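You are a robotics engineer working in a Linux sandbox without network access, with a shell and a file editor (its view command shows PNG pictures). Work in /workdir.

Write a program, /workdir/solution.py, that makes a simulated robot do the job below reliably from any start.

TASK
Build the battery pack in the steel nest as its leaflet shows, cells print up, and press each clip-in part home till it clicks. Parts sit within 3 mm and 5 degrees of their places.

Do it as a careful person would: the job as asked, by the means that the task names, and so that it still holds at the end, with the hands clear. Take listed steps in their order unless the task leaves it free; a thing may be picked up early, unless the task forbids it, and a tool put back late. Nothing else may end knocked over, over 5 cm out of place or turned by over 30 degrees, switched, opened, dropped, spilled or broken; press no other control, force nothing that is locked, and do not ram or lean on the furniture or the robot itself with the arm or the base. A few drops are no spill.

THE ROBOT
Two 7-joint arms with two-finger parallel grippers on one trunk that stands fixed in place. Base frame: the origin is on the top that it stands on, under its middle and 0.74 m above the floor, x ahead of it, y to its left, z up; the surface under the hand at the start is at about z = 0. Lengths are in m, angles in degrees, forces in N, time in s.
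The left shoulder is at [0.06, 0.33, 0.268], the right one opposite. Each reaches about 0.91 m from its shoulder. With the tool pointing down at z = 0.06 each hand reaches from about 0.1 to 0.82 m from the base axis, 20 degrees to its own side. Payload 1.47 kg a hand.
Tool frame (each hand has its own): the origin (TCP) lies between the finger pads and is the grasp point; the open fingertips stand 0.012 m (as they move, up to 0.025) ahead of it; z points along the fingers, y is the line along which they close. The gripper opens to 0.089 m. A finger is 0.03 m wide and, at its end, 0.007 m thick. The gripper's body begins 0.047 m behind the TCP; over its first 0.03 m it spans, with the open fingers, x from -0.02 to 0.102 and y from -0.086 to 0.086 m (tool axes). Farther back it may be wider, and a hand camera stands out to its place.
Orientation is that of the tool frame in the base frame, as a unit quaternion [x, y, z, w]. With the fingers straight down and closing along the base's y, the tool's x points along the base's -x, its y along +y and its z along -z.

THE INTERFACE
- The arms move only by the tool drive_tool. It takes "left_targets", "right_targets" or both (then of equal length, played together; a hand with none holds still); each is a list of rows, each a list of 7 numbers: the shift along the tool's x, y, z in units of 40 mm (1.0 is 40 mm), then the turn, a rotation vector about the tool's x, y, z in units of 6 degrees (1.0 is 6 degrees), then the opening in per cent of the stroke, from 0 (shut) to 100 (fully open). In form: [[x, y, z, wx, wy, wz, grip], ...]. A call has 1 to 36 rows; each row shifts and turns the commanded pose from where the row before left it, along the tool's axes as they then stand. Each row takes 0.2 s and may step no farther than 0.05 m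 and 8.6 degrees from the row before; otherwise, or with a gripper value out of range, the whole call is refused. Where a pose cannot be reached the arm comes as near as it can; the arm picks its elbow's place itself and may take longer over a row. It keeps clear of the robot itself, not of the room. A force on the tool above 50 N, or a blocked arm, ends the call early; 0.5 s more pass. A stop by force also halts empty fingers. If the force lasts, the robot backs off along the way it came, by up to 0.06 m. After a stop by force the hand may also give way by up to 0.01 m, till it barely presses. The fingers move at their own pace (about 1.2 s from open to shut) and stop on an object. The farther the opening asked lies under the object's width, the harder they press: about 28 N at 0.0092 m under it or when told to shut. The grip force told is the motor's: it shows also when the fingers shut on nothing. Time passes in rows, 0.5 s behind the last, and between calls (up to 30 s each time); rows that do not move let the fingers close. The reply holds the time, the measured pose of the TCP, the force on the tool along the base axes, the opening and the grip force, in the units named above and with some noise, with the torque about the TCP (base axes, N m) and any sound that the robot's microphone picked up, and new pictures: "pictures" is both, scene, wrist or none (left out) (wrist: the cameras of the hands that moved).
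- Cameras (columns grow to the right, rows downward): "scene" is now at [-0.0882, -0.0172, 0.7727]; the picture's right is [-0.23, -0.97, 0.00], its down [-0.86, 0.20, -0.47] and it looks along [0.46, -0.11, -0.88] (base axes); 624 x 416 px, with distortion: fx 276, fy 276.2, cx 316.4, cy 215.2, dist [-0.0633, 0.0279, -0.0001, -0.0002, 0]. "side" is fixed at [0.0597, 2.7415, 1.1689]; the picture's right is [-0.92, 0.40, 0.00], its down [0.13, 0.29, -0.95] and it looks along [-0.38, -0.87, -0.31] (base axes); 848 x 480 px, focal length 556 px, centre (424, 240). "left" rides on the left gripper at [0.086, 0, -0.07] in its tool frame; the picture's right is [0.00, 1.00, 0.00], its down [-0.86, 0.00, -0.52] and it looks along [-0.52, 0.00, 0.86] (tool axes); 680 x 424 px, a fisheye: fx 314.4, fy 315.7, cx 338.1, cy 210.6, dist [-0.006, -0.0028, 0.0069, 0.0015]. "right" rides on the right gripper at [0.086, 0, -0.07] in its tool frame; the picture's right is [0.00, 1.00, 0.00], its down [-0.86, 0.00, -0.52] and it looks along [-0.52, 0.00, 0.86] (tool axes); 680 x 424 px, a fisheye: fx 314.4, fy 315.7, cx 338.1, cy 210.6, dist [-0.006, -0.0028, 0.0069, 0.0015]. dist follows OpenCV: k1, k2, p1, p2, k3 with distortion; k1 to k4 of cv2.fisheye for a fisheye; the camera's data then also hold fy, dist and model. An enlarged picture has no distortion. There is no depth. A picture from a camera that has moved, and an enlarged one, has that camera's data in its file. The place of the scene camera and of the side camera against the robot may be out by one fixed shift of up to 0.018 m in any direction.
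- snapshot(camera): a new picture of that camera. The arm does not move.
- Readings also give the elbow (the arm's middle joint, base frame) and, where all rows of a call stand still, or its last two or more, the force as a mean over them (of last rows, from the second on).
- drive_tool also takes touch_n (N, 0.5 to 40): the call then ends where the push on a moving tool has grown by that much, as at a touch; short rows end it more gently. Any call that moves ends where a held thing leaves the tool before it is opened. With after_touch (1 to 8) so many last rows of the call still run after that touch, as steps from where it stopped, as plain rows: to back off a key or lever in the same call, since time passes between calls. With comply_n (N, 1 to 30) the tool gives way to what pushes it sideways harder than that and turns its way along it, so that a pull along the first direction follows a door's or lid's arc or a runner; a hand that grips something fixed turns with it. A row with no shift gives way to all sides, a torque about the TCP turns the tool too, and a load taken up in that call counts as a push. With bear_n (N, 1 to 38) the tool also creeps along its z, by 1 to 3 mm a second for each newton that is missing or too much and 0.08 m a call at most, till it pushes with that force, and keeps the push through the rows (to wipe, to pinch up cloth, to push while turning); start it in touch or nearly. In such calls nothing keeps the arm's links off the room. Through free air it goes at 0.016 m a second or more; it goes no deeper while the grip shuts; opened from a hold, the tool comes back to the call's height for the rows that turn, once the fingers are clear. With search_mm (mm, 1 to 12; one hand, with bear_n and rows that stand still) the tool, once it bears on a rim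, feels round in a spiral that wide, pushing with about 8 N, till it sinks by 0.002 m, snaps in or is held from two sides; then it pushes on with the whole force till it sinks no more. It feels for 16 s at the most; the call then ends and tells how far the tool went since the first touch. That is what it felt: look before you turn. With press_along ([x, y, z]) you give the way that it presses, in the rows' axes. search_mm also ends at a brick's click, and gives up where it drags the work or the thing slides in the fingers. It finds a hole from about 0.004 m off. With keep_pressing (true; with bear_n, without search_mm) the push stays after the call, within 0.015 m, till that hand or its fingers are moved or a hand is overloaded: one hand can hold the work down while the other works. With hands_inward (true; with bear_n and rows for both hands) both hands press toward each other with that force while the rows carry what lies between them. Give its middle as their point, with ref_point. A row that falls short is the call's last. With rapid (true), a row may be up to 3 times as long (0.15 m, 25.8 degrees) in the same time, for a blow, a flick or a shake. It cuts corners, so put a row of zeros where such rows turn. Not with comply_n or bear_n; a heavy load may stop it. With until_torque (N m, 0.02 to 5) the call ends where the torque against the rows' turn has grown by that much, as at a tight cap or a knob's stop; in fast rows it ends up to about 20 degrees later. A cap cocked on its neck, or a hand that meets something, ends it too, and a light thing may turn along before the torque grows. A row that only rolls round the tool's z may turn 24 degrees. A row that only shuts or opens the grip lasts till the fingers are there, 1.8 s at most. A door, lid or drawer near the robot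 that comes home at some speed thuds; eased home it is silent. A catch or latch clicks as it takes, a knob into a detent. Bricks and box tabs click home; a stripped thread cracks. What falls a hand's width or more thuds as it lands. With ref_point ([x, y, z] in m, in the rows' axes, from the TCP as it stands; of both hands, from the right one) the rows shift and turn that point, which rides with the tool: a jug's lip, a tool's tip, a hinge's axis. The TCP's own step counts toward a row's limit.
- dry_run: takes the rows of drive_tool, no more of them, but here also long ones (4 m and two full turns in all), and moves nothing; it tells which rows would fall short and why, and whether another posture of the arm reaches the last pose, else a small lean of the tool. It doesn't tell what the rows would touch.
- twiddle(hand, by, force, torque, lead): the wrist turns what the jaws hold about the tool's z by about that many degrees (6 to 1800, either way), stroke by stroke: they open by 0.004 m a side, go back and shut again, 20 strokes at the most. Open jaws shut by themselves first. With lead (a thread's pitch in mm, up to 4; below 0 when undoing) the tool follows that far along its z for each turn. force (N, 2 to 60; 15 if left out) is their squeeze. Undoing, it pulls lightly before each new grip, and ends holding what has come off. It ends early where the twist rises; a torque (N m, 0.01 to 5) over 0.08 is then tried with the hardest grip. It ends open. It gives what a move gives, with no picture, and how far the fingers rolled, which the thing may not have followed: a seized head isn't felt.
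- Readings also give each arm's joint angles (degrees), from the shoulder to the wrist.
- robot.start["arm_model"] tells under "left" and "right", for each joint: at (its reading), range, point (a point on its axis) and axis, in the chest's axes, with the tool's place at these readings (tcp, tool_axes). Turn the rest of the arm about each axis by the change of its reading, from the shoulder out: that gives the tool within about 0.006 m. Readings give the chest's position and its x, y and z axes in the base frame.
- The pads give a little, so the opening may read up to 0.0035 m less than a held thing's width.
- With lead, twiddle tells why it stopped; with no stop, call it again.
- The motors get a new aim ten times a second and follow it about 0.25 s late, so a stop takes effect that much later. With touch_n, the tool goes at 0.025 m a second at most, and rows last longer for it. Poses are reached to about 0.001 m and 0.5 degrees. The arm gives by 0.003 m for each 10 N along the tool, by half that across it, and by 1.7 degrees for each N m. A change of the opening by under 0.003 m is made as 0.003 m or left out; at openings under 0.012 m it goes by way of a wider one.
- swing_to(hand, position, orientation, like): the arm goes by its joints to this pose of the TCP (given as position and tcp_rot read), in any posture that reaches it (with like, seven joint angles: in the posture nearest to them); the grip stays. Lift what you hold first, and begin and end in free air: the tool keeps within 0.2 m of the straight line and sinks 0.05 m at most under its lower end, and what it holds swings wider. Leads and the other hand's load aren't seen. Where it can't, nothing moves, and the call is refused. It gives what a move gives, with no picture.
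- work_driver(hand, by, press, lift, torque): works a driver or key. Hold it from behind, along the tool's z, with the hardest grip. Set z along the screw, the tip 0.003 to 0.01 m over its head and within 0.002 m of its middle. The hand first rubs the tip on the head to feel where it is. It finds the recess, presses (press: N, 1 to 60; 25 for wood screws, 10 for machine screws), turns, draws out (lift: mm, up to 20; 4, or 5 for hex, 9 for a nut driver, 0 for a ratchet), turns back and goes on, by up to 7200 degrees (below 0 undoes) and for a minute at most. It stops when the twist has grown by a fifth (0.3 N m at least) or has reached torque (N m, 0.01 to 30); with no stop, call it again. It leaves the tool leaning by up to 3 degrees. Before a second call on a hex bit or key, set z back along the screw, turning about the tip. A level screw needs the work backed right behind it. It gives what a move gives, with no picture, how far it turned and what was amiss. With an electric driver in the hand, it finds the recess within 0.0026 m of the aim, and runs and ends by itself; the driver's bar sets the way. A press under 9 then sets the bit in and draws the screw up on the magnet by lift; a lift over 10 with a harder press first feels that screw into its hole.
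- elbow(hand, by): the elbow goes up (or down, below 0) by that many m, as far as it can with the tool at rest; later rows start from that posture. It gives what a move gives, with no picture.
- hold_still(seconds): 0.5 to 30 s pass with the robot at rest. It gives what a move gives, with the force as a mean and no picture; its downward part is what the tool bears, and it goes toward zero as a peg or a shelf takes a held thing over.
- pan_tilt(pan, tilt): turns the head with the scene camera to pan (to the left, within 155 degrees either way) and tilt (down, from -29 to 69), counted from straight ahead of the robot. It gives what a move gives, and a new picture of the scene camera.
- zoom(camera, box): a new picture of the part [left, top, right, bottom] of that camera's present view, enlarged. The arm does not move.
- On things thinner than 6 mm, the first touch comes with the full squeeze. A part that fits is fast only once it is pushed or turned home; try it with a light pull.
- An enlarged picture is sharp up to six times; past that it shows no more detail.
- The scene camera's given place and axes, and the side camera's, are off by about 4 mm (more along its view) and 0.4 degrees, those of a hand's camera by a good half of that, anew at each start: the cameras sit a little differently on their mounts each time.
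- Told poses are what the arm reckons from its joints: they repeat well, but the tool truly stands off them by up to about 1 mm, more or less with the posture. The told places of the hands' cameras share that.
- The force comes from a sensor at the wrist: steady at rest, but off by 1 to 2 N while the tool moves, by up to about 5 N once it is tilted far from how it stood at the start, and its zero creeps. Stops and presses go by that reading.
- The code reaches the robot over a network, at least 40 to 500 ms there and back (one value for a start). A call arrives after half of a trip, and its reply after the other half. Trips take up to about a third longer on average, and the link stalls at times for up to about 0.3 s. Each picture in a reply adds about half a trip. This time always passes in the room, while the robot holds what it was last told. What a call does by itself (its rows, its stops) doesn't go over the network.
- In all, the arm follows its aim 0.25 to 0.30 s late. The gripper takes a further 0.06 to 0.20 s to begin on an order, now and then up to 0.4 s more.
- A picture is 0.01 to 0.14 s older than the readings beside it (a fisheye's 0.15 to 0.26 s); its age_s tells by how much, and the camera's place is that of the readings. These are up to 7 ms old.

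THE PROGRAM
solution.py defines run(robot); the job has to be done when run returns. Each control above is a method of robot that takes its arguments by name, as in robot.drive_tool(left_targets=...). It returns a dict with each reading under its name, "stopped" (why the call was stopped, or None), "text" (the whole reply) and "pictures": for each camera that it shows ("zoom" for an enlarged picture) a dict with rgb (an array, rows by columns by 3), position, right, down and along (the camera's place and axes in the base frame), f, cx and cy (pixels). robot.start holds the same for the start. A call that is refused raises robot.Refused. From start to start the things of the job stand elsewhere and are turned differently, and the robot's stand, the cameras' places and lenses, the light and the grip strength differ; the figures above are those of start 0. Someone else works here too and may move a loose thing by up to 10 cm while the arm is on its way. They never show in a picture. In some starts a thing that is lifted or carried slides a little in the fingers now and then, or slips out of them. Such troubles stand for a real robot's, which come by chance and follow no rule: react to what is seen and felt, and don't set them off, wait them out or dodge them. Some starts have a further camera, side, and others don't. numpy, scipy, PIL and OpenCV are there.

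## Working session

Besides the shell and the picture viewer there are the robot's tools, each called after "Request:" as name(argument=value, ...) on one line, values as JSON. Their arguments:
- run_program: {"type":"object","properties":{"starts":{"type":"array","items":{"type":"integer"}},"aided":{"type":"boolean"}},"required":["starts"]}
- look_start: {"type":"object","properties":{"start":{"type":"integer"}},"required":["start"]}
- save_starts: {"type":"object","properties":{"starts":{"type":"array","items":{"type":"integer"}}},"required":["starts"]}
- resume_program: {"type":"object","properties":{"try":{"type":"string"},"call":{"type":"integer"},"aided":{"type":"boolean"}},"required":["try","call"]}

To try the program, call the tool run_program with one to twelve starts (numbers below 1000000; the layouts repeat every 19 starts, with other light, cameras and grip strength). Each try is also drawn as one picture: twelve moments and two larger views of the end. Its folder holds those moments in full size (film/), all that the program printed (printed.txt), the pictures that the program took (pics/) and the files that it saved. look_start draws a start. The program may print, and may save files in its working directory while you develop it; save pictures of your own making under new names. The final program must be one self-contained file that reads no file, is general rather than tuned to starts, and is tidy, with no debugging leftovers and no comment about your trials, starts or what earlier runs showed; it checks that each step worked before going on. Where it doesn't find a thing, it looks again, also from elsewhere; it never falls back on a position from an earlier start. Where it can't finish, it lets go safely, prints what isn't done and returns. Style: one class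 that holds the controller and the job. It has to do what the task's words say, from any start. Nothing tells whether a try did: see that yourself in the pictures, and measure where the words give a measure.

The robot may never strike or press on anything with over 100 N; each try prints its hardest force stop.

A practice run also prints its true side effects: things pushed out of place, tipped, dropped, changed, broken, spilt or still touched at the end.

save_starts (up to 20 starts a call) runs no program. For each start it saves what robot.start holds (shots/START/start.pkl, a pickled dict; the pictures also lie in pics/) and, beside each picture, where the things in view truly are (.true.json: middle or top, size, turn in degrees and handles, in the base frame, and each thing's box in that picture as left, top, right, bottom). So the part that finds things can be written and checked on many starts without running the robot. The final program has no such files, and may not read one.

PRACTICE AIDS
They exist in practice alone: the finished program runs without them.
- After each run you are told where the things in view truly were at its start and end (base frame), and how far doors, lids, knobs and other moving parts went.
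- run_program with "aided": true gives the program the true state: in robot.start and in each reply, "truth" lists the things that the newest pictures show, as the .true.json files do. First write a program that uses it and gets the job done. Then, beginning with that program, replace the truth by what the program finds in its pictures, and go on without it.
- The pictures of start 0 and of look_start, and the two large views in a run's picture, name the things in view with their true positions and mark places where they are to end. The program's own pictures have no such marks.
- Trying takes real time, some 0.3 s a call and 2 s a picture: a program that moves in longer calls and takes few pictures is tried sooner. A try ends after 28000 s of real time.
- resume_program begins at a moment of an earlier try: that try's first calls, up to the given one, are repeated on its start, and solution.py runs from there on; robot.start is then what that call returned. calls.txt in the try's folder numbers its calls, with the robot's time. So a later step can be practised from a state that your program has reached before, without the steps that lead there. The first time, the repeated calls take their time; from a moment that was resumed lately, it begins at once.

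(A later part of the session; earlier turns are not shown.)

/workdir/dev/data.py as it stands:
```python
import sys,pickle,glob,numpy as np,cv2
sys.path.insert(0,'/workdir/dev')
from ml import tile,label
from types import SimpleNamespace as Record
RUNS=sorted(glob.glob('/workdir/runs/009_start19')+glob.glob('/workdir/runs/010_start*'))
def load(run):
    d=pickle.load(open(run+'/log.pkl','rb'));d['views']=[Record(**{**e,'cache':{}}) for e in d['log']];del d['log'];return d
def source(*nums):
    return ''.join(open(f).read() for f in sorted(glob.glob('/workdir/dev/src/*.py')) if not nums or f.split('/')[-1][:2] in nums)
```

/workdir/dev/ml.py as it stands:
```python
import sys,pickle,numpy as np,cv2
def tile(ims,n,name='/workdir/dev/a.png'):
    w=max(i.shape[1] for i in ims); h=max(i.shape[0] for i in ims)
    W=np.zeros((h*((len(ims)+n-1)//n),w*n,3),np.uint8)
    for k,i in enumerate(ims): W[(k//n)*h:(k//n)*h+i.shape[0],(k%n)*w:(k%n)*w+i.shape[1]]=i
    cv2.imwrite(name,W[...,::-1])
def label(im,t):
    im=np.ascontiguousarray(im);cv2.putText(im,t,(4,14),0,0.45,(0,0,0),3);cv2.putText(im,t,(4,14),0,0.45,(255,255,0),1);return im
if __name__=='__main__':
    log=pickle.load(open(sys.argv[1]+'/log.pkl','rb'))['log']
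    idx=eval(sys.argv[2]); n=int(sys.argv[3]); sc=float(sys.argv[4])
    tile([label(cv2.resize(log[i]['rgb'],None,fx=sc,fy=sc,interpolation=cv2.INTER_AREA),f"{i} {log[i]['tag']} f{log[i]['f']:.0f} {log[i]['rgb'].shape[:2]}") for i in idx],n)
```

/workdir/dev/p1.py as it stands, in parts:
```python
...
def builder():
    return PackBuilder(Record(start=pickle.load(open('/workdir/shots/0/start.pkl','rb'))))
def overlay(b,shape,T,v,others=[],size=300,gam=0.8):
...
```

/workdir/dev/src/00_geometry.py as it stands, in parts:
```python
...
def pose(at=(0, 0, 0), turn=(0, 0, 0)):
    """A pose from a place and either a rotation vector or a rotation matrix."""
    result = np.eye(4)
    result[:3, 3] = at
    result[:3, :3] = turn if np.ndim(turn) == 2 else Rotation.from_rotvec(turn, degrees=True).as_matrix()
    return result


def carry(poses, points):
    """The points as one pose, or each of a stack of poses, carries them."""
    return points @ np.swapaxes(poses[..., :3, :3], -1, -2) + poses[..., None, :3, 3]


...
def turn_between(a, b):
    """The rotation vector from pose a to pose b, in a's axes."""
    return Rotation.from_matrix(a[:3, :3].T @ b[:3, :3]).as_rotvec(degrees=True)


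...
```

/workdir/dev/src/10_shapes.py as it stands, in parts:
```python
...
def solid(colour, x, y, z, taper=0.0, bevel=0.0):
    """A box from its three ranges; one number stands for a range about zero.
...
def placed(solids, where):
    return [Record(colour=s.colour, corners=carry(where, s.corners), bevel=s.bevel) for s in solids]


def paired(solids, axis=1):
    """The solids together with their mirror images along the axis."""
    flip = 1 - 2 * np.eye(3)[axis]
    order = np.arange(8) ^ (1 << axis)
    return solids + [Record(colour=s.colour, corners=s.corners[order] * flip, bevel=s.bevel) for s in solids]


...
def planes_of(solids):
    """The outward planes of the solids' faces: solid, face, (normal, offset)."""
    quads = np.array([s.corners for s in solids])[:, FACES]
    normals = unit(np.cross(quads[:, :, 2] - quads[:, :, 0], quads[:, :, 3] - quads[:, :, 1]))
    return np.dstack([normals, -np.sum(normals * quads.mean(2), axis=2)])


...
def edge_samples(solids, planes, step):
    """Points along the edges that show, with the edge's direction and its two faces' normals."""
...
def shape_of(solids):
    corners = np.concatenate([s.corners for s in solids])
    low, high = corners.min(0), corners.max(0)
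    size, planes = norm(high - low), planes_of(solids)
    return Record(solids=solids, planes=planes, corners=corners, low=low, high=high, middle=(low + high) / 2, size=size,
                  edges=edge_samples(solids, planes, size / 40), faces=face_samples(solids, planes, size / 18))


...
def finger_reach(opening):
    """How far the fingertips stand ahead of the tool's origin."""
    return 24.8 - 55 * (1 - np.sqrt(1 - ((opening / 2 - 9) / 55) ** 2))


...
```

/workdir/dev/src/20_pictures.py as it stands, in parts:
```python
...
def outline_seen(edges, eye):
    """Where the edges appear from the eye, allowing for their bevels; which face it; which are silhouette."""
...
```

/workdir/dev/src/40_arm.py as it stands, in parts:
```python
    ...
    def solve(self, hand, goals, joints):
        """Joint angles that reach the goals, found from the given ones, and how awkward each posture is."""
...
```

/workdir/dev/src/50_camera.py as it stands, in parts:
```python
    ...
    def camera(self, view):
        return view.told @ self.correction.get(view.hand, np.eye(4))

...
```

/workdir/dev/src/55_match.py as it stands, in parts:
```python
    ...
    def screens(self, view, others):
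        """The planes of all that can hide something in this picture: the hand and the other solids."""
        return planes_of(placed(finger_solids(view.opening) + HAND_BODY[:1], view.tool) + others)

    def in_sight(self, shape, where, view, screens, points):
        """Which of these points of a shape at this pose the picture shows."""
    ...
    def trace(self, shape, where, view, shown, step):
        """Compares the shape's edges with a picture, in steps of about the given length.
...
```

Request:
run_program(starts=[19,20,21,23,24,25,27,28,30,31,33,36], aided=true)

```text
start 19: the program ran to its end; ended at 28 s after 30 calls; force stops 0; side effects: none; picture: runs/011_start19/film.png
truly, at the start (base frame, m): pack chassis middle [0.26, 0.115, 0.023], turned -90.0 degrees; pack cell middle [0.242, -0.384, 0.009], turned -169.0 degrees; spacer pad middle [0.379, -0.159, 0.01], turned -165.0 degrees; pack cell middle [0.299, -0.241, 0.013], turned -90.0 degrees; protection board middle [0.447, -0.24, 0.021], turned -90.0 degrees; tab bridge middle [0.127, -0.209, 0.005], turned 111.0 degrees; terminal block middle [0.324, -0.327, 0.014], turned 154.0 degrees; fuse middle [0.411, -0.355, 0.011], turned -96.0 degrees; pack cover middle [0.437, 0.092, 0.023], turned 149.0 degrees; terminal cap middle [0.447, -0.315, 0.014], turned 17.0 degrees; pack leaflet middle [0.643, -0.128, 0.133], turned -86.0 degrees; pack kit board middle [0.335, -0.08, 0.008], turned -90.0 degrees; assembly nest middle [0.27, -0.08, 0.018], turned -90.0 degrees; work t-shirt middle [0.134, -0.544, 0.046], its own corners (two of the hem, then the upper outer ends) [[0.092, -0.641, 0.002], [0.11, -0.61, 0.002], [0.173, -0.641, 0.031], [0.16, -0.639, 0.004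]], the middle of its top edge [0.156, -0.485, 0.079], 12% lying open; new anvil middle [0.365, 0.25, 0.019], turned -90.0 degrees; anvil holder middle [0.365, 0.25, 0.005], turned -90.0 degrees
truly, at the end (base frame, m): pack chassis middle [0.26, 0.115, 0.023], turned -90.0 degrees; pack cell middle [0.242, -0.384, 0.009], turned -169.0 degrees; spacer pad middle [0.379, -0.159, 0.01], turned -165.0 degrees; pack cell middle [0.299, -0.241, 0.013], turned -90.0 degrees; protection board middle [0.447, -0.24, 0.021], turned -90.0 degrees; tab bridge middle [0.127, -0.209, 0.005], turned 111.0 degrees; terminal block middle [0.324, -0.327, 0.014], turned 154.0 degrees; fuse middle [0.411, -0.355, 0.011], turned -96.0 degrees; pack cover middle [0.437, 0.092, 0.023], turned 149.0 degrees; terminal cap middle [0.447, -0.315, 0.014], turned 17.0 degrees; stop bar middle [0.293, 0.4, 0.096], turned -90.0 degrees; upper die shoe middle [0.287, 0.4, 0.073], turned -90.0 degrees; knurled nut middle [0.242, 0.4, 0.055], turned -90.0 degrees; burnt anvil middle [0.385, 0.52, 0.014], turned -90.0 degrees; keeper plate middle [0.26, 0.4, 0.044], turned -90.0 degrees

start 20: the program ran to its end; ended at 30 s after 30 calls; force stops 0; side effects: none; picture: runs/011_start20/film.png
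truly, at the start (base frame, m): pack chassis middle [0.217, 0.191, 0.023], turned -117.0 degrees; pack cell middle [0.143, -0.141, 0.005], turned -84.0 degrees; spacer pad middle [0.384, -0.214, 0.018], turned -84.0 degrees; pack cell middle [0.299, -0.241, 0.013], turned -90.0 degrees; protection board middle [0.447, -0.24, 0.021], turned -90.0 degrees; tab bridge middle [0.245, -0.277, 0.013], turned -71.0 degrees; terminal block middle [0.388, -0.368, 0.012], turned -90.0 degrees; fuse middle [0.346, -0.305, 0.011], turned 43.0 degrees; pack cover middle [0.451, 0.055, 0.023], turned 80.0 degrees; terminal cap middle [0.5, -0.35, 0.01], turned 121.0 degrees; pack leaflet middle [0.648, -0.05, 0.133], turned -88.0 degrees; work t-shirt middle [0.134, -0.544, 0.046], its own corners (two of the hem, then the upper outer ends) [[0.092, -0.641, 0.002], [0.11, -0.61, 0.002], [0.173, -0.641, 0.031], [0.16, -0.639, 0.004]], the middle of its top edge [0.156, -0.485, 0.079], 12% lying open; folded work t-shirt middle [0.124, -0.829, 0.029], turned -89.0 degrees; new anvil middle [0.365, 0.25, 0.019], turned -90.0 degrees; pack kit board middle [0.335, -0.08, 0.008], turned -90.0 degrees; folded work t-shirt middle [0.141, -0.824, 0.009], turned -91.0 degrees
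truly, at the end (base frame, m): pack chassis middle [0.217, 0.191, 0.023], turned -117.0 degrees; pack cell middle [0.143, -0.141, 0.005], turned -84.0 degrees; spacer pad middle [0.384, -0.214, 0.018], turned -84.0 degrees; pack cell middle [0.299, -0.241, 0.013], turned -90.0 degrees; protection board middle [0.447, -0.24, 0.021], turned -90.0 degrees; tab bridge middle [0.245, -0.277, 0.013], turned -71.0 degrees; terminal block middle [0.388, -0.368, 0.012], turned -90.0 degrees; fuse middle [0.346, -0.305, 0.011], turned 43.0 degrees; pack cover middle [0.451, 0.055, 0.023], turned 80.0 degrees; terminal cap middle [0.5, -0.35, 0.01], turned 121.0 degrees; stop bar middle [0.293, 0.4, 0.096], turned -90.0 degrees; upper die shoe middle [0.287, 0.4, 0.073], turned -90.0 degrees; knurled nut middle [0.242, 0.4, 0.055], turned -90.0 degrees; burnt anvil middle [0.385, 0.52, 0.014], turned -90.0 degrees; keeper plate middle [0.26, 0.4, 0.044], turned -90.0 degrees

start 21: the program ran to its end; ended at 33 s after 30 calls; force stops 0; side effects: none; picture: runs/011_start21/film.png
truly, at the start (base frame, m): pack chassis middle [0.239, 0.192, 0.023], turned 119.0 degrees; pack cell middle [0.111, -0.16, 0.005], turned 85.0 degrees; spacer pad middle [0.452, -0.081, 0.01], turned 10.0 degrees; pack cell middle [0.299, -0.241, 0.013], turned -90.0 degrees; protection board middle [0.447, -0.24, 0.021], turned -90.0 degrees; tab bridge middle [0.246, -0.348, 0.013], turned -129.0 degrees; terminal block middle [0.48, -0.329, 0.014], turned -4.0 degrees; fuse middle [0.203, -0.11, 0.011], turned 167.0 degrees; pack cover middle [0.451, 0.104, 0.023], turned -90.0 degrees; terminal cap middle [0.44, -0.33, 0.014], turned -90.0 degrees; pack leaflet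 middle [0.646, -0.163, 0.133], turned -92.0 degrees; pack kit board middle [0.335, -0.08, 0.008], turned -90.0 degrees; new anvil middle [0.365, 0.25, 0.019], turned -90.0 degrees; assembly nest middle [0.27, -0.08, 0.018], turned -90.0 degrees; anvil holder middle [0.365, 0.25, 0.005], turned -90.0 degrees; stop bar middle [0.293, 0.4, 0.096], turned -90.0 degrees
truly, at the end (base frame, m): pack chassis middle [0.239, 0.192, 0.023], turned 119.0 degrees; pack cell middle [0.111, -0.16, 0.005], turned 85.0 degrees; spacer pad middle [0.452, -0.081, 0.01], turned 10.0 degrees; pack cell middle [0.299, -0.241, 0.013], turned -90.0 degrees; protection board middle [0.447, -0.24, 0.021], turned -90.0 degrees; tab bridge middle [0.246, -0.348, 0.013], turned -129.0 degrees; terminal block middle [0.48, -0.329, 0.014], turned -4.0 degrees; fuse middle [0.203, -0.11, 0.011], turned 167.0 degrees; pack cover middle [0.451, 0.104, 0.023], turned -90.0 degrees; terminal cap middle [0.44, -0.33, 0.014], turned -90.0 degrees; stop bar middle [0.293, 0.4, 0.096], turned -90.0 degrees; upper die shoe middle [0.287, 0.4, 0.073], turned -90.0 degrees; knurled nut middle [0.242, 0.4, 0.055], turned -90.0 degrees; burnt anvil middle [0.385, 0.52, 0.014], turned -90.0 degrees; keeper plate middle [0.259, 0.4, 0.044], turned -90.0 degrees

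start 23: the program ran to its end; ended at 34 s after 30 calls; force stops 0; side effects: none; picture: runs/011_start23/film.png
truly, at the start (base frame, m): pack chassis middle [0.175, 0.112, 0.022], turned -45.0 degrees; pack cell middle [0.159, -0.115, 0.01], turned 160.0 degrees; spacer pad middle [0.448, -0.074, 0.01], turned -79.0 degrees; pack cell middle [0.299, -0.241, 0.013], turned -90.0 degrees; protection board middle [0.447, -0.24, 0.021], turned -90.0 degrees; tab bridge middle [0.224, -0.244, 0.013], turned -141.0 degrees; terminal block middle [0.367, -0.33, 0.025], turned -90.0 degrees; fuse middle [0.496, -0.322, 0.003], turned 86.0 degrees; pack cover middle [0.382, 0.068, 0.023], turned 165.0 degrees; terminal cap middle [0.419, -0.337, 0.014], turned 25.0 degrees; pack kit board middle [0.335, -0.08, 0.008], turned -90.0 degrees; pack leaflet middle [0.628, -0.153, 0.133], turned -89.0 degrees; assembly nest middle [0.27, -0.08, 0.018], turned -90.0 degrees; new anvil middle [0.365, 0.25, 0.019], turned -90.0 degrees; anvil holder middle [0.365, 0.25, 0.005], turned -90.0 degrees; die leaflet middle [0.604, 0.4, 0.133], turned -90.0 degrees
truly, at the end (base frame, m): pack chassis middle [0.175, 0.112, 0.022], turned -45.0 degrees; pack cell middle [0.159, -0.115, 0.01], turned 160.0 degrees; spacer pad middle [0.448, -0.074, 0.01], turned -79.0 degrees; pack cell middle [0.299, -0.241, 0.013], turned -90.0 degrees; protection board middle [0.447, -0.24, 0.021], turned -90.0 degrees; tab bridge middle [0.224, -0.244, 0.013], turned -141.0 degrees; terminal block middle [0.367, -0.33, 0.025], turned -90.0 degrees; fuse middle [0.496, -0.322, 0.003], turned 86.0 degrees; pack cover middle [0.382, 0.068, 0.023], turned 165.0 degrees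; terminal cap middle [0.419, -0.337, 0.014], turned 25.0 degrees; stop bar middle [0.293, 0.4, 0.096], turned -90.0 degrees; upper die shoe middle [0.287, 0.4, 0.073], turned -90.0 degrees; burnt anvil middle [0.385, 0.52, 0.014], turned -90.0 degrees; keeper plate middle [0.259, 0.4, 0.044], turned -90.0 degrees

start 24: the program ran to its end; ended at 41 s after 30 calls; force stops 0; side effects: none; picture: runs/011_start24/film.png
truly, at the start (base frame, m): pack chassis middle [0.207, -0.088, 0.023], turned 46.0 degrees; pack cell middle [0.171, -0.458, 0.011], turned -168.0 degrees; spacer pad middle [0.404, -0.217, 0.01], turned 93.0 degrees; pack cell middle [0.299, -0.441, 0.013], turned -90.0 degrees; protection board middle [0.447, -0.44, 0.021], turned -90.0 degrees; tab bridge middle [0.073, -0.489, 0.005], turned 173.0 degrees; terminal block middle [0.371, -0.565, 0.012], turned -90.0 degrees; fuse middle [0.304, -0.547, 0.011], turned -96.0 degrees; pack cover middle [0.385, -0.071, 0.023], turned -23.0 degrees; terminal cap middle [0.496, -0.526, 0.01], turned 152.0 degrees; pack leaflet middle [0.62, -0.25, 0.133], turned -89.0 degrees; work t-shirt middle [0.134, -0.744, 0.046], its own corners (two of the hem, then the upper outer ends) [[0.092, -0.841, 0.002], [0.11, -0.81, 0.002], [0.174, -0.841, 0.031], [0.16, -0.839, 0.004]], the middle of its top edge [0.156, -0.685, 0.079], 12% lying open; new anvil middle [0.365, 0.05, 0.019], turned -90.0 degrees; anvil holder middle [0.365, 0.05, 0.005], turned -90.0 degrees; die leaflet middle [0.604, 0.2, 0.133], turned -90.0 degrees; pack kit board middle [0.335, -0.28, 0.008], turned -90.0 degrees
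truly, at the end (base frame, m): pack chassis middle [0.207, -0.088, 0.023], turned 46.0 degrees; pack cell middle [0.171, -0.458, 0.011], turned -168.0 degrees; spacer pad middle [0.404, -0.217, 0.01], turned 93.0 degrees; pack cell middle [0.299, -0.441, 0.013], turned -90.0 degrees; protection board middle [0.447, -0.44, 0.021], turned -90.0 degrees; tab bridge middle [0.073, -0.489, 0.005], turned 173.0 degrees; terminal block middle [0.371, -0.565, 0.012], turned -90.0 degrees; fuse middle [0.304, -0.547, 0.011], turned -96.0 degrees; pack cover middle [0.385, -0.071, 0.023], turned -23.0 degrees; terminal cap middle [0.496, -0.526, 0.01], turned 152.0 degrees

start 25: the program ran to its end; ended at 32 s after 30 calls; force stops 0; side effects: none; picture: runs/011_start25/film.png
truly, at the start (base frame, m): pack chassis middle [0.164, 0.087, 0.023], turned 77.0 degrees; pack cell middle [0.165, -0.26, 0.013], turned -15.0 degrees; spacer pad middle [0.38, -0.221, 0.01], turned 89.0 degrees; pack cell middle [0.296, -0.426, 0.01], turned -170.0 degrees; protection board middle [0.397, -0.29, 0.021], turned -90.0 degrees; tab bridge middle [0.14, -0.392, 0.013], turned 168.0 degrees; terminal block middle [0.38, -0.421, 0.011], turned -90.0 degrees; fuse middle [0.278, -0.371, 0.011], turned -142.0 degrees; pack cover middle [0.332, -0.017, 0.023], turned -91.0 degrees; terminal cap middle [0.427, -0.417, 0.011], turned -40.0 degrees; pack leaflet middle [0.582, -0.202, 0.133], turned -87.0 degrees; pack kit board middle [0.285, -0.13, 0.008], turned -90.0 degrees; work t-shirt middle [0.084, -0.594, 0.046], its own corners (two of the hem, then the upper outer ends) [[0.042, -0.691, 0.002], [0.06, -0.66, 0.002], [0.124, -0.691, 0.031], [0.11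, -0.689, 0.004]], the middle of its top edge [0.106, -0.535, 0.079], 12% lying open; assembly nest middle [0.22, -0.13, 0.018], turned -90.0 degrees; new anvil middle [0.315, 0.2, 0.019], turned -90.0 degrees; anvil holder middle [0.315, 0.2, 0.005], turned -90.0 degrees
truly, at the end (base frame, m): pack chassis middle [0.164, 0.087, 0.023], turned 77.0 degrees; pack cell middle [0.165, -0.26, 0.013], turned -15.0 degrees; spacer pad middle [0.38, -0.221, 0.01], turned 89.0 degrees; pack cell middle [0.296, -0.426, 0.01], turned -170.0 degrees; protection board middle [0.397, -0.29, 0.021], turned -90.0 degrees; tab bridge middle [0.14, -0.392, 0.013], turned 168.0 degrees; terminal block middle [0.38, -0.421, 0.011], turned -90.0 degrees; fuse middle [0.278, -0.371, 0.011], turned -142.0 degrees; pack cover middle [0.332, -0.017, 0.023], turned -91.0 degrees; terminal cap middle [0.427, -0.417, 0.011], turned -40.0 degrees; burnt anvil middle [0.335, 0.47, 0.014], turned -90.0 degrees; stop bar middle [0.243, 0.35, 0.096], turned -90.0 degrees; upper die shoe middle [0.237, 0.35, 0.073], turned -90.0 degrees

start 27: the program ran to its end; ended at 30 s after 30 calls; force stops 0; side effects: none; picture: runs/011_start27/film.png
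truly, at the start (base frame, m): pack chassis middle [0.279, 0.216, 0.022], turned 118.0 degrees; pack cell middle [0.02, -0.196, 0.005], turned -86.0 degrees; spacer pad middle [0.403, -0.12, 0.01], turned 152.0 degrees; pack cell middle [0.299, -0.241, 0.013], turned -90.0 degrees; protection board middle [0.447, -0.24, 0.021], turned -90.0 degrees; tab bridge middle [0.094, -0.121, 0.005], turned 172.0 degrees; terminal block middle [0.331, -0.349, 0.014], turned -134.0 degrees; fuse middle [0.385, -0.359, 0.011], turned -105.0 degrees; pack cover middle [0.419, 0.088, 0.023], turned -114.0 degrees; terminal cap middle [0.427, -0.308, 0.014], turned -54.0 degrees; pack leaflet middle [0.618, -0.178, 0.133], turned -88.0 degrees; pack kit board middle [0.335, -0.08, 0.008], turned -90.0 degrees; new anvil middle [0.365, 0.25, 0.019], turned -90.0 degrees; assembly nest middle [0.27, -0.08, 0.018], turned -90.0 degrees; anvil holder middle [0.365, 0.25, 0.005], turned -90.0 degrees; stop bar middle [0.293, 0.4, 0.096], turned -90.0 degrees
truly, at the end (base frame, m): pack chassis middle [0.279, 0.216, 0.022], turned 118.0 degrees; pack cell middle [0.02, -0.196, 0.005], turned -86.0 degrees; spacer pad middle [0.403, -0.12, 0.01], turned 152.0 degrees; pack cell middle [0.299, -0.241, 0.013], turned -90.0 degrees; protection board middle [0.447, -0.24, 0.021], turned -90.0 degrees; tab bridge middle [0.094, -0.121, 0.005], turned 172.0 degrees; terminal block middle [0.331, -0.349, 0.014], turned -134.0 degrees; fuse middle [0.385, -0.359, 0.011], turned -105.0 degrees; pack cover middle [0.419, 0.088, 0.023], turned -114.0 degrees; terminal cap middle [0.427, -0.308, 0.014], turned -54.0 degrees; stop bar middle [0.293, 0.4, 0.096], turned -90.0 degrees; upper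 die shoe middle [0.287, 0.4, 0.073], turned -90.0 degrees; knurled nut middle [0.242, 0.4, 0.055], turned -90.0 degrees; burnt anvil middle [0.385, 0.52, 0.014], turned -90.0 degrees; keeper plate middle [0.259, 0.4, 0.044], turned -90.0 degrees

start 28: the program ran to its end; ended at 36 s after 30 calls; force stops 0; side effects: none; picture: runs/011_start28/film.png
truly, at the start (base frame, m): pack chassis middle [0.26, -0.136, 0.023], turned -74.0 degrees; pack cell middle [0.046, -0.575, 0.005], turned -12.0 degrees; spacer pad middle [0.362, -0.578, 0.016], turned 1.0 degrees; pack cell middle [0.299, -0.541, 0.013], turned -90.0 degrees; protection board middle [0.447, -0.54, 0.021], turned -90.0 degrees; tab bridge middle [0.031, -0.445, 0.005], turned -16.0 degrees; terminal block middle [0.394, -0.674, 0.006], turned 171.0 degrees; fuse middle [0.338, -0.651, 0.011], turned 6.0 degrees; pack cover middle [0.443, -0.365, 0.023], turned -120.0 degrees; terminal cap middle [0.473, -0.691, 0.006], turned -84.0 degrees; new anvil middle [0.365, -0.05, 0.019], turned -90.0 degrees; die leaflet middle [0.604, 0.1, 0.133], turned -90.0 degrees; anvil holder middle [0.365, -0.05, 0.005], turned -90.0 degrees; stop bar middle [0.293, 0.1, 0.096], turned -90.0 degrees; upper die shoe middle [0.287, 0.1, 0.073], turned -90.0 degrees; keeper plate middle [0.26, 0.1, 0.044], turned -90.0 degrees
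truly, at the end (base frame, m): pack chassis middle [0.26, -0.136, 0.023], turned -74.0 degrees; pack cell middle [0.046, -0.575, 0.005], turned -12.0 degrees; spacer pad middle [0.362, -0.578, 0.016], turned 1.0 degrees; pack cell middle [0.299, -0.541, 0.013], turned -90.0 degrees; protection board middle [0.447, -0.54, 0.021], turned -90.0 degrees; tab bridge middle [0.031, -0.445, 0.005], turned -16.0 degrees; terminal block middle [0.394, -0.674, 0.006], turned 171.0 degrees; fuse middle [0.338, -0.651, 0.011], turned 6.0 degrees; pack cover middle [0.443, -0.365, 0.023], turned -120.0 degrees; terminal cap middle [0.473, -0.691, 0.006], turned -84.0 degrees

start 30: the program ran to its end; ended at 32 s after 30 calls; force stops 0; side effects: none; picture: runs/011_start30/film.png
truly, at the start (base frame, m): pack chassis middle [0.175, 0.036, 0.022], turned 12.0 degrees; pack cell middle [0.213, -0.339, 0.013], turned 85.0 degrees; spacer pad middle [0.416, -0.087, 0.01], turned -168.0 degrees; pack cell middle [0.301, -0.276, 0.013], turned 40.0 degrees; protection board middle [0.447, -0.29, 0.021], turned -90.0 degrees; tab bridge middle [0.129, -0.225, 0.005], turned 174.0 degrees; terminal block middle [0.367, -0.38, 0.025], turned -90.0 degrees; fuse middle [0.493, -0.391, 0.007], turned -25.0 degrees; pack cover middle [0.369, 0.094, 0.023], turned 83.0 degrees; terminal cap middle [0.457, -0.416, 0.011], turned 34.0 degrees; new anvil middle [0.365, 0.2, 0.019], turned -90.0 degrees; anvil holder middle [0.365, 0.2, 0.005], turned -90.0 degrees; pack leaflet middle [0.657, -0.123, 0.133], turned -86.0 degrees; pack kit board middle [0.335, -0.13, 0.008], turned -90.0 degrees; assembly nest middle [0.27, -0.13, 0.018], turned -90.0 degrees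; stop bar middle [0.293, 0.35, 0.096], turned -90.0 degrees
truly, at the end (base frame, m): pack chassis middle [0.175, 0.036, 0.022], turned 12.0 degrees; pack cell middle [0.213, -0.339, 0.013], turned 85.0 degrees; spacer pad middle [0.416, -0.087, 0.01], turned -168.0 degrees; pack cell middle [0.301, -0.276, 0.013], turned 40.0 degrees; protection board middle [0.447, -0.29, 0.021], turned -90.0 degrees; tab bridge middle [0.129, -0.225, 0.005], turned 174.0 degrees; terminal block middle [0.367, -0.38, 0.025], turned -90.0 degrees; fuse middle [0.493, -0.391, 0.007], turned -25.0 degrees; pack cover middle [0.369, 0.094, 0.023], turned 83.0 degrees; terminal cap middle [0.457, -0.416, 0.011], turned 34.0 degrees

start 31: the program ran to its end; ended at 31 s after 30 calls; force stops 0; side effects: none; picture: runs/011_start31/film.png
truly, at the start (base frame, m): pack chassis middle [0.233, 0.085, 0.023], turned -4.0 degrees; pack cell middle [0.149, -0.25, 0.009], turned 139.0 degrees; spacer pad middle [0.457, -0.054, 0.01], turned -7.0 degrees; pack cell middle [0.299, -0.241, 0.013], turned -90.0 degrees; protection board middle [0.447, -0.24, 0.021], turned -90.0 degrees; tab bridge middle [0.172, -0.368, 0.009], turned -109.0 degrees; terminal block middle [0.304, -0.368, 0.011], turned -90.0 degrees; fuse middle [0.384, -0.352, 0.011], turned -30.0 degrees; pack cover middle [0.413, 0.105, 0.023], turned -13.0 degrees; terminal cap middle [0.496, -0.357, 0.01], turned -134.0 degrees; pack kit board middle [0.335, -0.08, 0.008], turned -90.0 degrees; assembly nest middle [0.27, -0.08, 0.018], turned -90.0 degrees; new anvil middle [0.365, 0.25, 0.019], turned -90.0 degrees; anvil holder middle [0.365, 0.25, 0.005], turned -90.0 degrees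; pack leaflet middle [0.659, -0.152, 0.133], turned -87.0 degrees; stop bar middle [0.293, 0.4, 0.096], turned -90.0 degrees
truly, at the end (base frame, m): pack chassis middle [0.233, 0.085, 0.023], turned -4.0 degrees; pack cell middle [0.149, -0.25, 0.009], turned 139.0 degrees; spacer pad middle [0.457, -0.054, 0.01], turned -7.0 degrees; pack cell middle [0.299, -0.241, 0.013], turned -90.0 degrees; protection board middle [0.447, -0.24, 0.021], turned -90.0 degrees; tab bridge middle [0.172, -0.368, 0.009], turned -109.0 degrees; terminal block middle [0.304, -0.368, 0.011], turned -90.0 degrees; fuse middle [0.384, -0.352, 0.011], turned -30.0 degrees; pack cover middle [0.413, 0.105, 0.023], turned -13.0 degrees; terminal cap middle [0.496, -0.357, 0.01], turned -134.0 degrees; stop bar middle [0.293, 0.4, 0.096], turned -90.0 degrees; upper die shoe middle [0.287, 0.4, 0.073], turned -90.0 degrees; knurled nut middle [0.242, 0.4, 0.055], turned -90.0 degrees; burnt anvil middle [0.385, 0.52, 0.014], turned -90.0 degrees; keeper plate middle [0.259, 0.4, 0.044], turned -90.0 degrees

start 33: the program ran to its end; ended at 39 s after 30 calls; force stops 0; side effects: none; picture: runs/011_start33/film.png
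truly, at the start (base frame, m): pack chassis middle [0.263, 0.21, 0.022], turned 52.0 degrees; pack cell middle [0.185, -0.233, 0.013], turned 37.0 degrees; spacer pad middle [0.395, -0.143, 0.01], turned 78.0 degrees; pack cell middle [0.299, -0.241, 0.013], turned -90.0 degrees; protection board middle [0.447, -0.24, 0.021], turned -90.0 degrees; tab bridge middle [0.199, -0.401, 0.005], turned 153.0 degrees; terminal block middle [0.328, -0.332, 0.014], turned -156.0 degrees; fuse middle [0.351, -0.365, 0.007], turned -90.0 degrees; pack cover middle [0.405, 0.009, 0.023], turned 62.0 degrees; terminal cap middle [0.475, -0.342, 0.014], turned 21.0 degrees; pack kit board middle [0.335, -0.08, 0.008], turned -90.0 degrees; assembly nest middle [0.27, -0.08, 0.018], turned -90.0 degrees; new anvil middle [0.365, 0.25, 0.019], turned -90.0 degrees; anvil holder middle [0.365, 0.25, 0.005], turned -90.0 degrees; pack leaflet middle [0.65, -0.11, 0.133], turned -83.0 degrees; stop bar middle [0.293, 0.4, 0.096], turned -90.0 degrees
truly, at the end (base frame, m): pack chassis middle [0.263, 0.21, 0.022], turned 52.0 degrees; pack cell middle [0.185, -0.233, 0.013], turned 37.0 degrees; spacer pad middle [0.395, -0.143, 0.01], turned 78.0 degrees; pack cell middle [0.299, -0.241, 0.013], turned -90.0 degrees; protection board middle [0.447, -0.24, 0.021], turned -90.0 degrees; tab bridge middle [0.199, -0.401, 0.005], turned 153.0 degrees; terminal block middle [0.328, -0.332, 0.014], turned -156.0 degrees; fuse middle [0.351, -0.365, 0.007], turned -90.0 degrees; pack cover middle [0.405, 0.009, 0.023], turned 62.0 degrees; terminal cap middle [0.475, -0.342, 0.014], turned 21.0 degrees; stop bar middle [0.293, 0.4, 0.096], turned -90.0 degrees; upper die shoe middle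 [0.287, 0.4, 0.073], turned -90.0 degrees; knurled nut middle [0.242, 0.4, 0.055], turned -90.0 degrees; burnt anvil middle [0.385, 0.52, 0.014], turned -90.0 degrees; keeper plate middle [0.259, 0.4, 0.044], turned -90.0 degrees

start 36: the program ran to its end; ended at 31 s after 30 calls; force stops 0; side effects: none; picture: runs/011_start36/film.png
truly, at the start (base frame, m): pack chassis middle [0.177, -0.005, 0.022], turned 33.0 degrees; pack cell middle [0.108, -0.468, 0.005], turned -131.0 degrees; spacer pad middle [0.433, -0.265, 0.01], turned 46.0 degrees; pack cell middle [0.299, -0.341, 0.013], turned -90.0 degrees; protection board middle [0.447, -0.34, 0.021], turned -90.0 degrees; tab bridge middle [0.062, -0.221, 0.005], turned 30.0 degrees; terminal block middle [0.313, -0.406, 0.014], turned -156.0 degrees; fuse middle [0.399, -0.463, 0.009], turned -90.0 degrees; pack cover middle [0.34, 0.025, 0.023], turned -90.0 degrees; terminal cap middle [0.34, -0.469, 0.011], turned -117.0 degrees; pack leaflet middle [0.626, -0.201, 0.133], turned -93.0 degrees; new anvil middle [0.365, 0.15, 0.019], turned -90.0 degrees; anvil holder middle [0.365, 0.15, 0.005], turned -90.0 degrees; work t-shirt middle [0.134, -0.644, 0.046], its own corners (two of the hem, then the upper outer ends) [[0.092, -0.741, 0.002], [0.11, -0.71, 0.002], [0.174, -0.741, 0.031], [0.16, -0.739, 0.004]], the middle of its top edge [0.156, -0.585, 0.079], 12% lying open; pack kit board middle [0.335, -0.18, 0.008], turned -90.0 degrees; assembly nest middle [0.27, -0.18, 0.018], turned -90.0 degrees
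truly, at the end (base frame, m): pack chassis middle [0.177, -0.005, 0.022], turned 33.0 degrees; pack cell middle [0.108, -0.468, 0.005], turned -131.0 degrees; spacer pad middle [0.433, -0.265, 0.01], turned 46.0 degrees; pack cell middle [0.299, -0.341, 0.013], turned -90.0 degrees; protection board middle [0.447, -0.34, 0.021], turned -90.0 degrees; tab bridge middle [0.062, -0.221, 0.005], turned 30.0 degrees; terminal block middle [0.313, -0.406, 0.014], turned -156.0 degrees; fuse middle [0.399, -0.463, 0.009], turned -90.0 degrees; pack cover middle [0.34, 0.025, 0.023], turned -90.0 degrees; terminal cap middle [0.34, -0.469, 0.011], turned -117.0 degrees
```

```bash
cd /workdir; python3 - <<'E'
import sys;sys.path.insert(0,'dev')
from ml import *
log=pickle.load(open('runs/011_start33/log.pkl','rb'))['log']
tile([label(cv2.resize((255*(log[i]['rgb']/255.)**0.6).astype(np.uint8),None,fx=.55,fy=.55,interpolation=cv2.INTER_AREA),f"{log[i]['tag']} f{log[i]['f']:.0f}") for i in (0,2,4,6,8,1,3,5,7,9)],5)
E
```

```text
(no output)
```

View /workdir/dev/a.png

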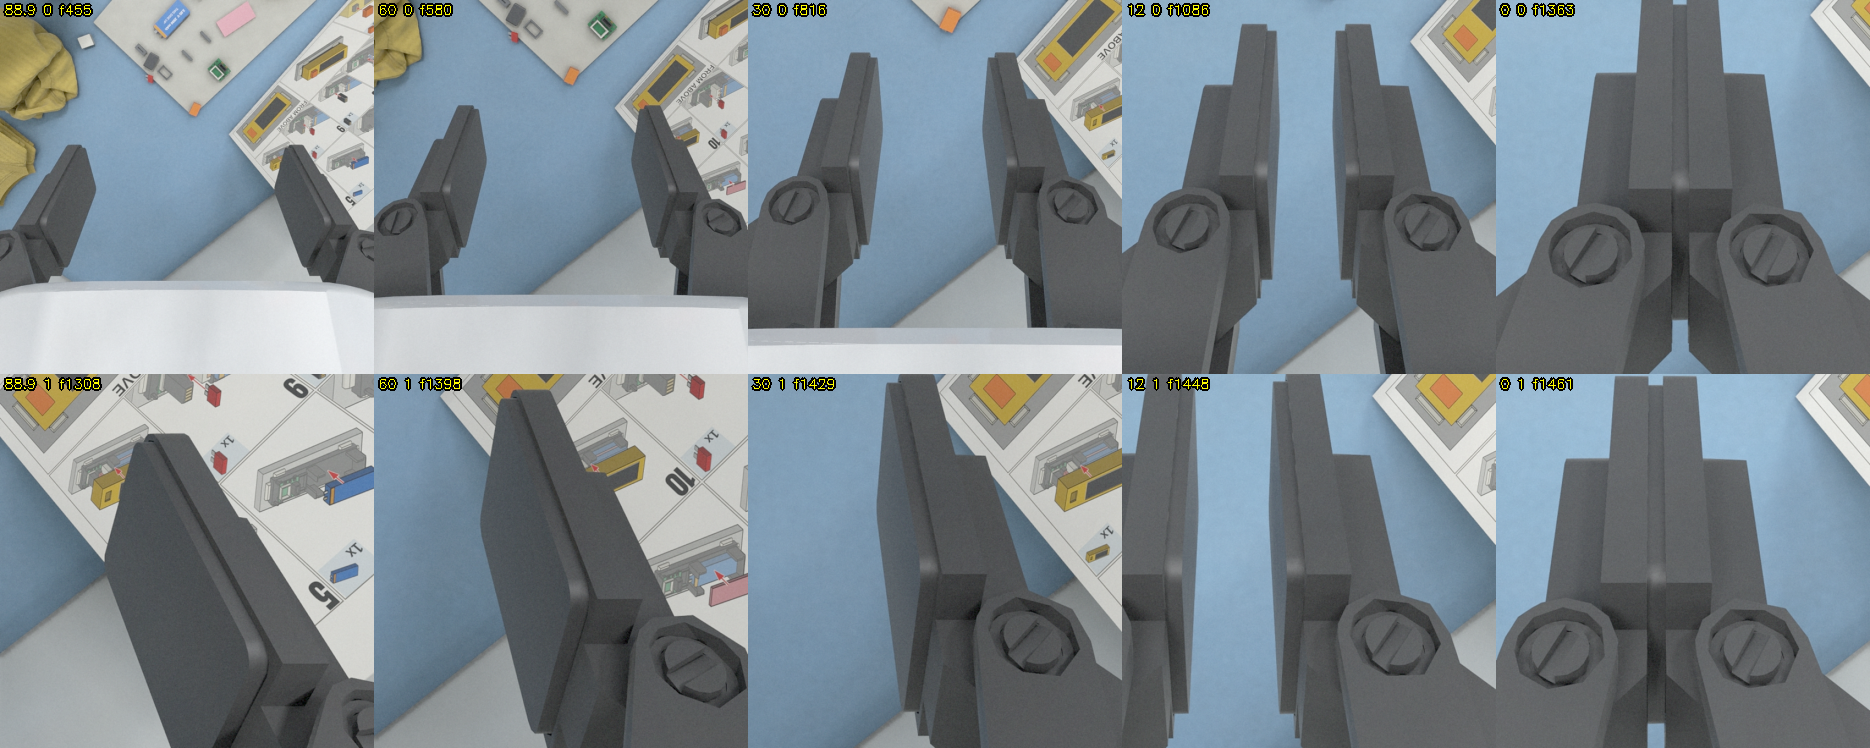

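```bash
cd /workdir/dev; cat > bund.py <<'E'
from p1 import *
def bundle(draw,P,items,steps=(0.5,0.3,0.2,0.15,0.1,0.1),prior=0.5):
    """items: list of (builder, view, where, args, group, mode). mode 'cam' or 'pose' gets 6 dof per group"""
    P=dict(P);keys=list(P);P0=np.array([P[k] for k in keys]);groups=sorted({it.group for it in items})
    for step in steps:
        n=len(keys)+6*len(groups);A=np.zeros((n,n));g=np.zeros(n);sup=[];cache={}
        for it in items:
            if it.args not in cache:
                base=shape_of(draw(P,*it.args));var=[]
                for k in keys:
                    so=draw({**P,k:P[k]+1e-3},*it.args);e=edge_samples(so,planes_of(so),base.size/40)
                    var.append((e.points-base.edges.points)/1e-3 if len(e.points)==len(base.edges.points) else 0*base.edges.points)
                cache[it.args]=base,np.array(var)
            sh,var=cache[it.args];b,v=it.b,it.view;T=it.where[0]
            shown=b.in_sight(sh,T,v,b.screens(v,it.others) if it.mode=='pose' else planes_of(placed(solid('',1,1,(-900,-800)),np.eye(4))),sh.edges.points)
            if hasattr(it,'mask'): shown&=it.mask(sh.edges.points)
            tr=b.trace(sh,T,v,shown,step)
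            if tr is None: continue
            use=np.flatnonzero(outline_seen(sh.edges,inv(inv(b.camera(v))@T)[:3,3])[1]&shown)
            J=np.zeros((len(use),n));J[:,:len(keys)]=np.einsum('ij,kij->ik',tr.by_pose[:,:3],var[:,use]);o=len(keys)+6*groups.index(it.group)
            J[:,o:o+6]=tr.by_camera if it.mode=='cam' else tr.by_pose
            share=tr.strengths*np.exp(-0.5*(tr.offsets/1.6)**2);tot=share.sum(1);w=0.15*tr.weight*tot/(tot+0.2);aim=(share*tr.offsets).sum(1)/(tot+1e-9)
            A+=J.T@(w[:,None]*J);g+=J.T@(w*aim);sup.append(np.average(np.max(tr.strengths*np.exp(-0.5*(tr.offsets/1.3)**2),1),weights=tr.weight));it.middle=sh.middle
        cur=np.array([P[k] for k in keys]);A[:len(keys),:len(keys)]+=np.eye(len(keys))/prior**2;g[:len(keys)]+=(P0-cur)/prior**2
        for k,G in enumerate(groups):
            it=[i for i in items if i.group==G][0];o=len(keys)+6*k
            f=np.array(it.slack,float)**-2;A[o:o+6,o:o+6]+=np.diag(f)
            if it.mode=='cam':
                D=inv(it.c0)@it.b.correction['right'];g[o:o+6]-=f*np.r_[D[:3,3],turn_between(np.eye(4),D)]
        x=np.linalg.solve(A,g)
        for k,dx in zip(keys,x): P[k]+=dx
        for k,G in enumerate(groups):
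            it=[i for i in items if i.group==G][0];c=x[len(keys)+6*k:][:6]
            if it.mode=='cam': it.b.correction['right']=it.b.correction['right']@pose(c[:3],c[3:])
            else: it.where[0]=it.where[0]@pose(it.middle)@pose(c[:3],c[3:])@pose(-it.middle)
    print({k:round(float(x),2) for k,x in P.items()},'support',round(np.mean(sup),3));return P
E
cat > p4.py <<'E'
from bund import *
cal={k[-2:]:v for k,v in pickle.load(open('cal.pkl','rb')).items()}
def draw(P,op):
    s,t=op/2,finger_reach(op)+P['d%d'%round(op/30)]
    return paired(solid('black',P['px'],(s+P['py'],s+P['y1']),(t+P['pb'],t+P['pt']),bevel=0.4)+solid('black',P['x'],(s+P['y1'],s+P['y2']),(t+P['b'],t))+solid('black',P['rx'],(s+P['y2'],s+P['ry']),(t-30,t+P['rt'])))
P=dict(px=15,py=0,y1=2,pb=-40,pt=-1,x=16,y2=7,b=-41,d1=0,d2=0,d3=0,rx=7.5,ry=12.5,rt=-10);items=[]
for run in sorted(glob.glob('../runs/011_*')):
    V=load(run)['views'];b=builder();c0=cal[run[-2:]]['cal'];b.correction['right']=c0
    for i in (0,1,2,3,4,5):
        op=(88.9,60,30)[i//2];t=finger_reach(op)
        items.append(Record(b=b,view=V[i],where=[V[i].tool],args=(op,),group=run,mode='cam',c0=c0,slack=(1,1,1,.2,.2,.2),others=[],mask=lambda p,t=t,op=op:(p[:,2]>t-28)|(np.abs(p[:,1])<op/2+1)))
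    print(V[0].opening,V[2].opening,V[4].opening,end=' | ')
P=bundle(draw,P,items,steps=(0.6,0.5,0.4,0.3,0.3,0.2,0.2,0.15,0.15,0.15),prior=1)
for it in items[::6]:
    C=it.b.correction['right'];tip=carry(inv(it.b.mount['right']),np.array([[0,0,20.]]));M=it.b.mount['right']
    print(it.group[-2:],C[:3,3],turn_between(np.eye(4),C),'shift at tip',(carry(M@C,tip)-carry(M@it.c0,tip))[0])
ims=[]
for it in items[6:12]+items[48:54]:
    it.b.screens=lambda v,o:planes_of(solid('',1,1,(-900,-800)));ims.append(overlay(it.b,shape_of(draw(P,*it.args)),it.where[0],it.view,size=480,gam=0.6))
tile([ims[i] for i in (0,1,3,5,6,7,9,11)],4)
E
python3 p4.py
```

```text
88.8 60.0 30.0 | 88.8 60.1 30.0 | 89.0 60.199999999999996 30.099999999999998 | 88.9 60.1 29.9 | 89.0 60.199999999999996 30.099999999999998 | 88.9 60.1 30.0 | 88.8 60.1 30.0 | 88.7 60.0 29.9 | 88.8 60.1 30.0 | 88.8 60.0 30.0 | 88.7 60.1 30.099999999999998 | 88.8 60.0 30.0 | {'px': 14.69, 'py': -0.12, 'y1': 2.08, 'pb': -37.93, 'pt': 0.91, 'x': 15.53, 'y2': 7.1, 'b': -41.0, 'd1': -1.4, 'd2': -1.61, 'd3': -1.71, 'rx': 7.61, 'ry': 13.99, 'rt': -9.37} support 0.761
19 [-3.07 -0.39  0.61] [ 0.08 -0.02  0.5 ] shift at tip [ 0.25 -0.69 -0.22]
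20 [-0.06  0.58 -1.28] [ 0.24 -0.23  0.04] shift at tip [-0.69 -1.76  1.02]
21 [-0.84 -1.98  0.67] [ 0.2  -0.1  -0.13] shift at tip [1.25 0.16 0.6 ]
23 [-1.14  0.45 -2.74] [ 0.23 -0.01  0.03] shift at tip [ 0.7  -0.68  0.25]
24 [-0.43 -1.24 -2.7 ] [0.19 0.   0.17] shift at tip [ 0.81 -0.28  0.59]
25 [1.47 0.76 1.32] [0.2  0.06 0.01] shift at tip [ 0.23 -0.74  0.42]
27 [ 1.35  0.25 -0.62] [ 0.14 -0.26  0.15] shift at tip [ 0.75 -1.17  0.65]
28 [ 0.23 -0.64 -0.75] [-0.23 -0.06  0.09] shift at tip [ 0.93 -0.31  0.31]
30 [-2.4  -0.29 -2.  ] [ 0.07 -0.06  0.01] shift at tip [1.14 1.6  1.37]
31 [-1.9   0.73  4.18] [-0.18  0.28 -0.14] shift at tip [-0.71 -0.2   0.83]
33 [ 0.12  1.74 -4.6 ] [ 0.03  0.07 -0.09] shift at tip [-1.    1.06 -0.15]
36 [ 2.07  1.26 -2.55] [-0.01  0.18  0.05] shift at tip [-1.01  0.32  0.54]
```

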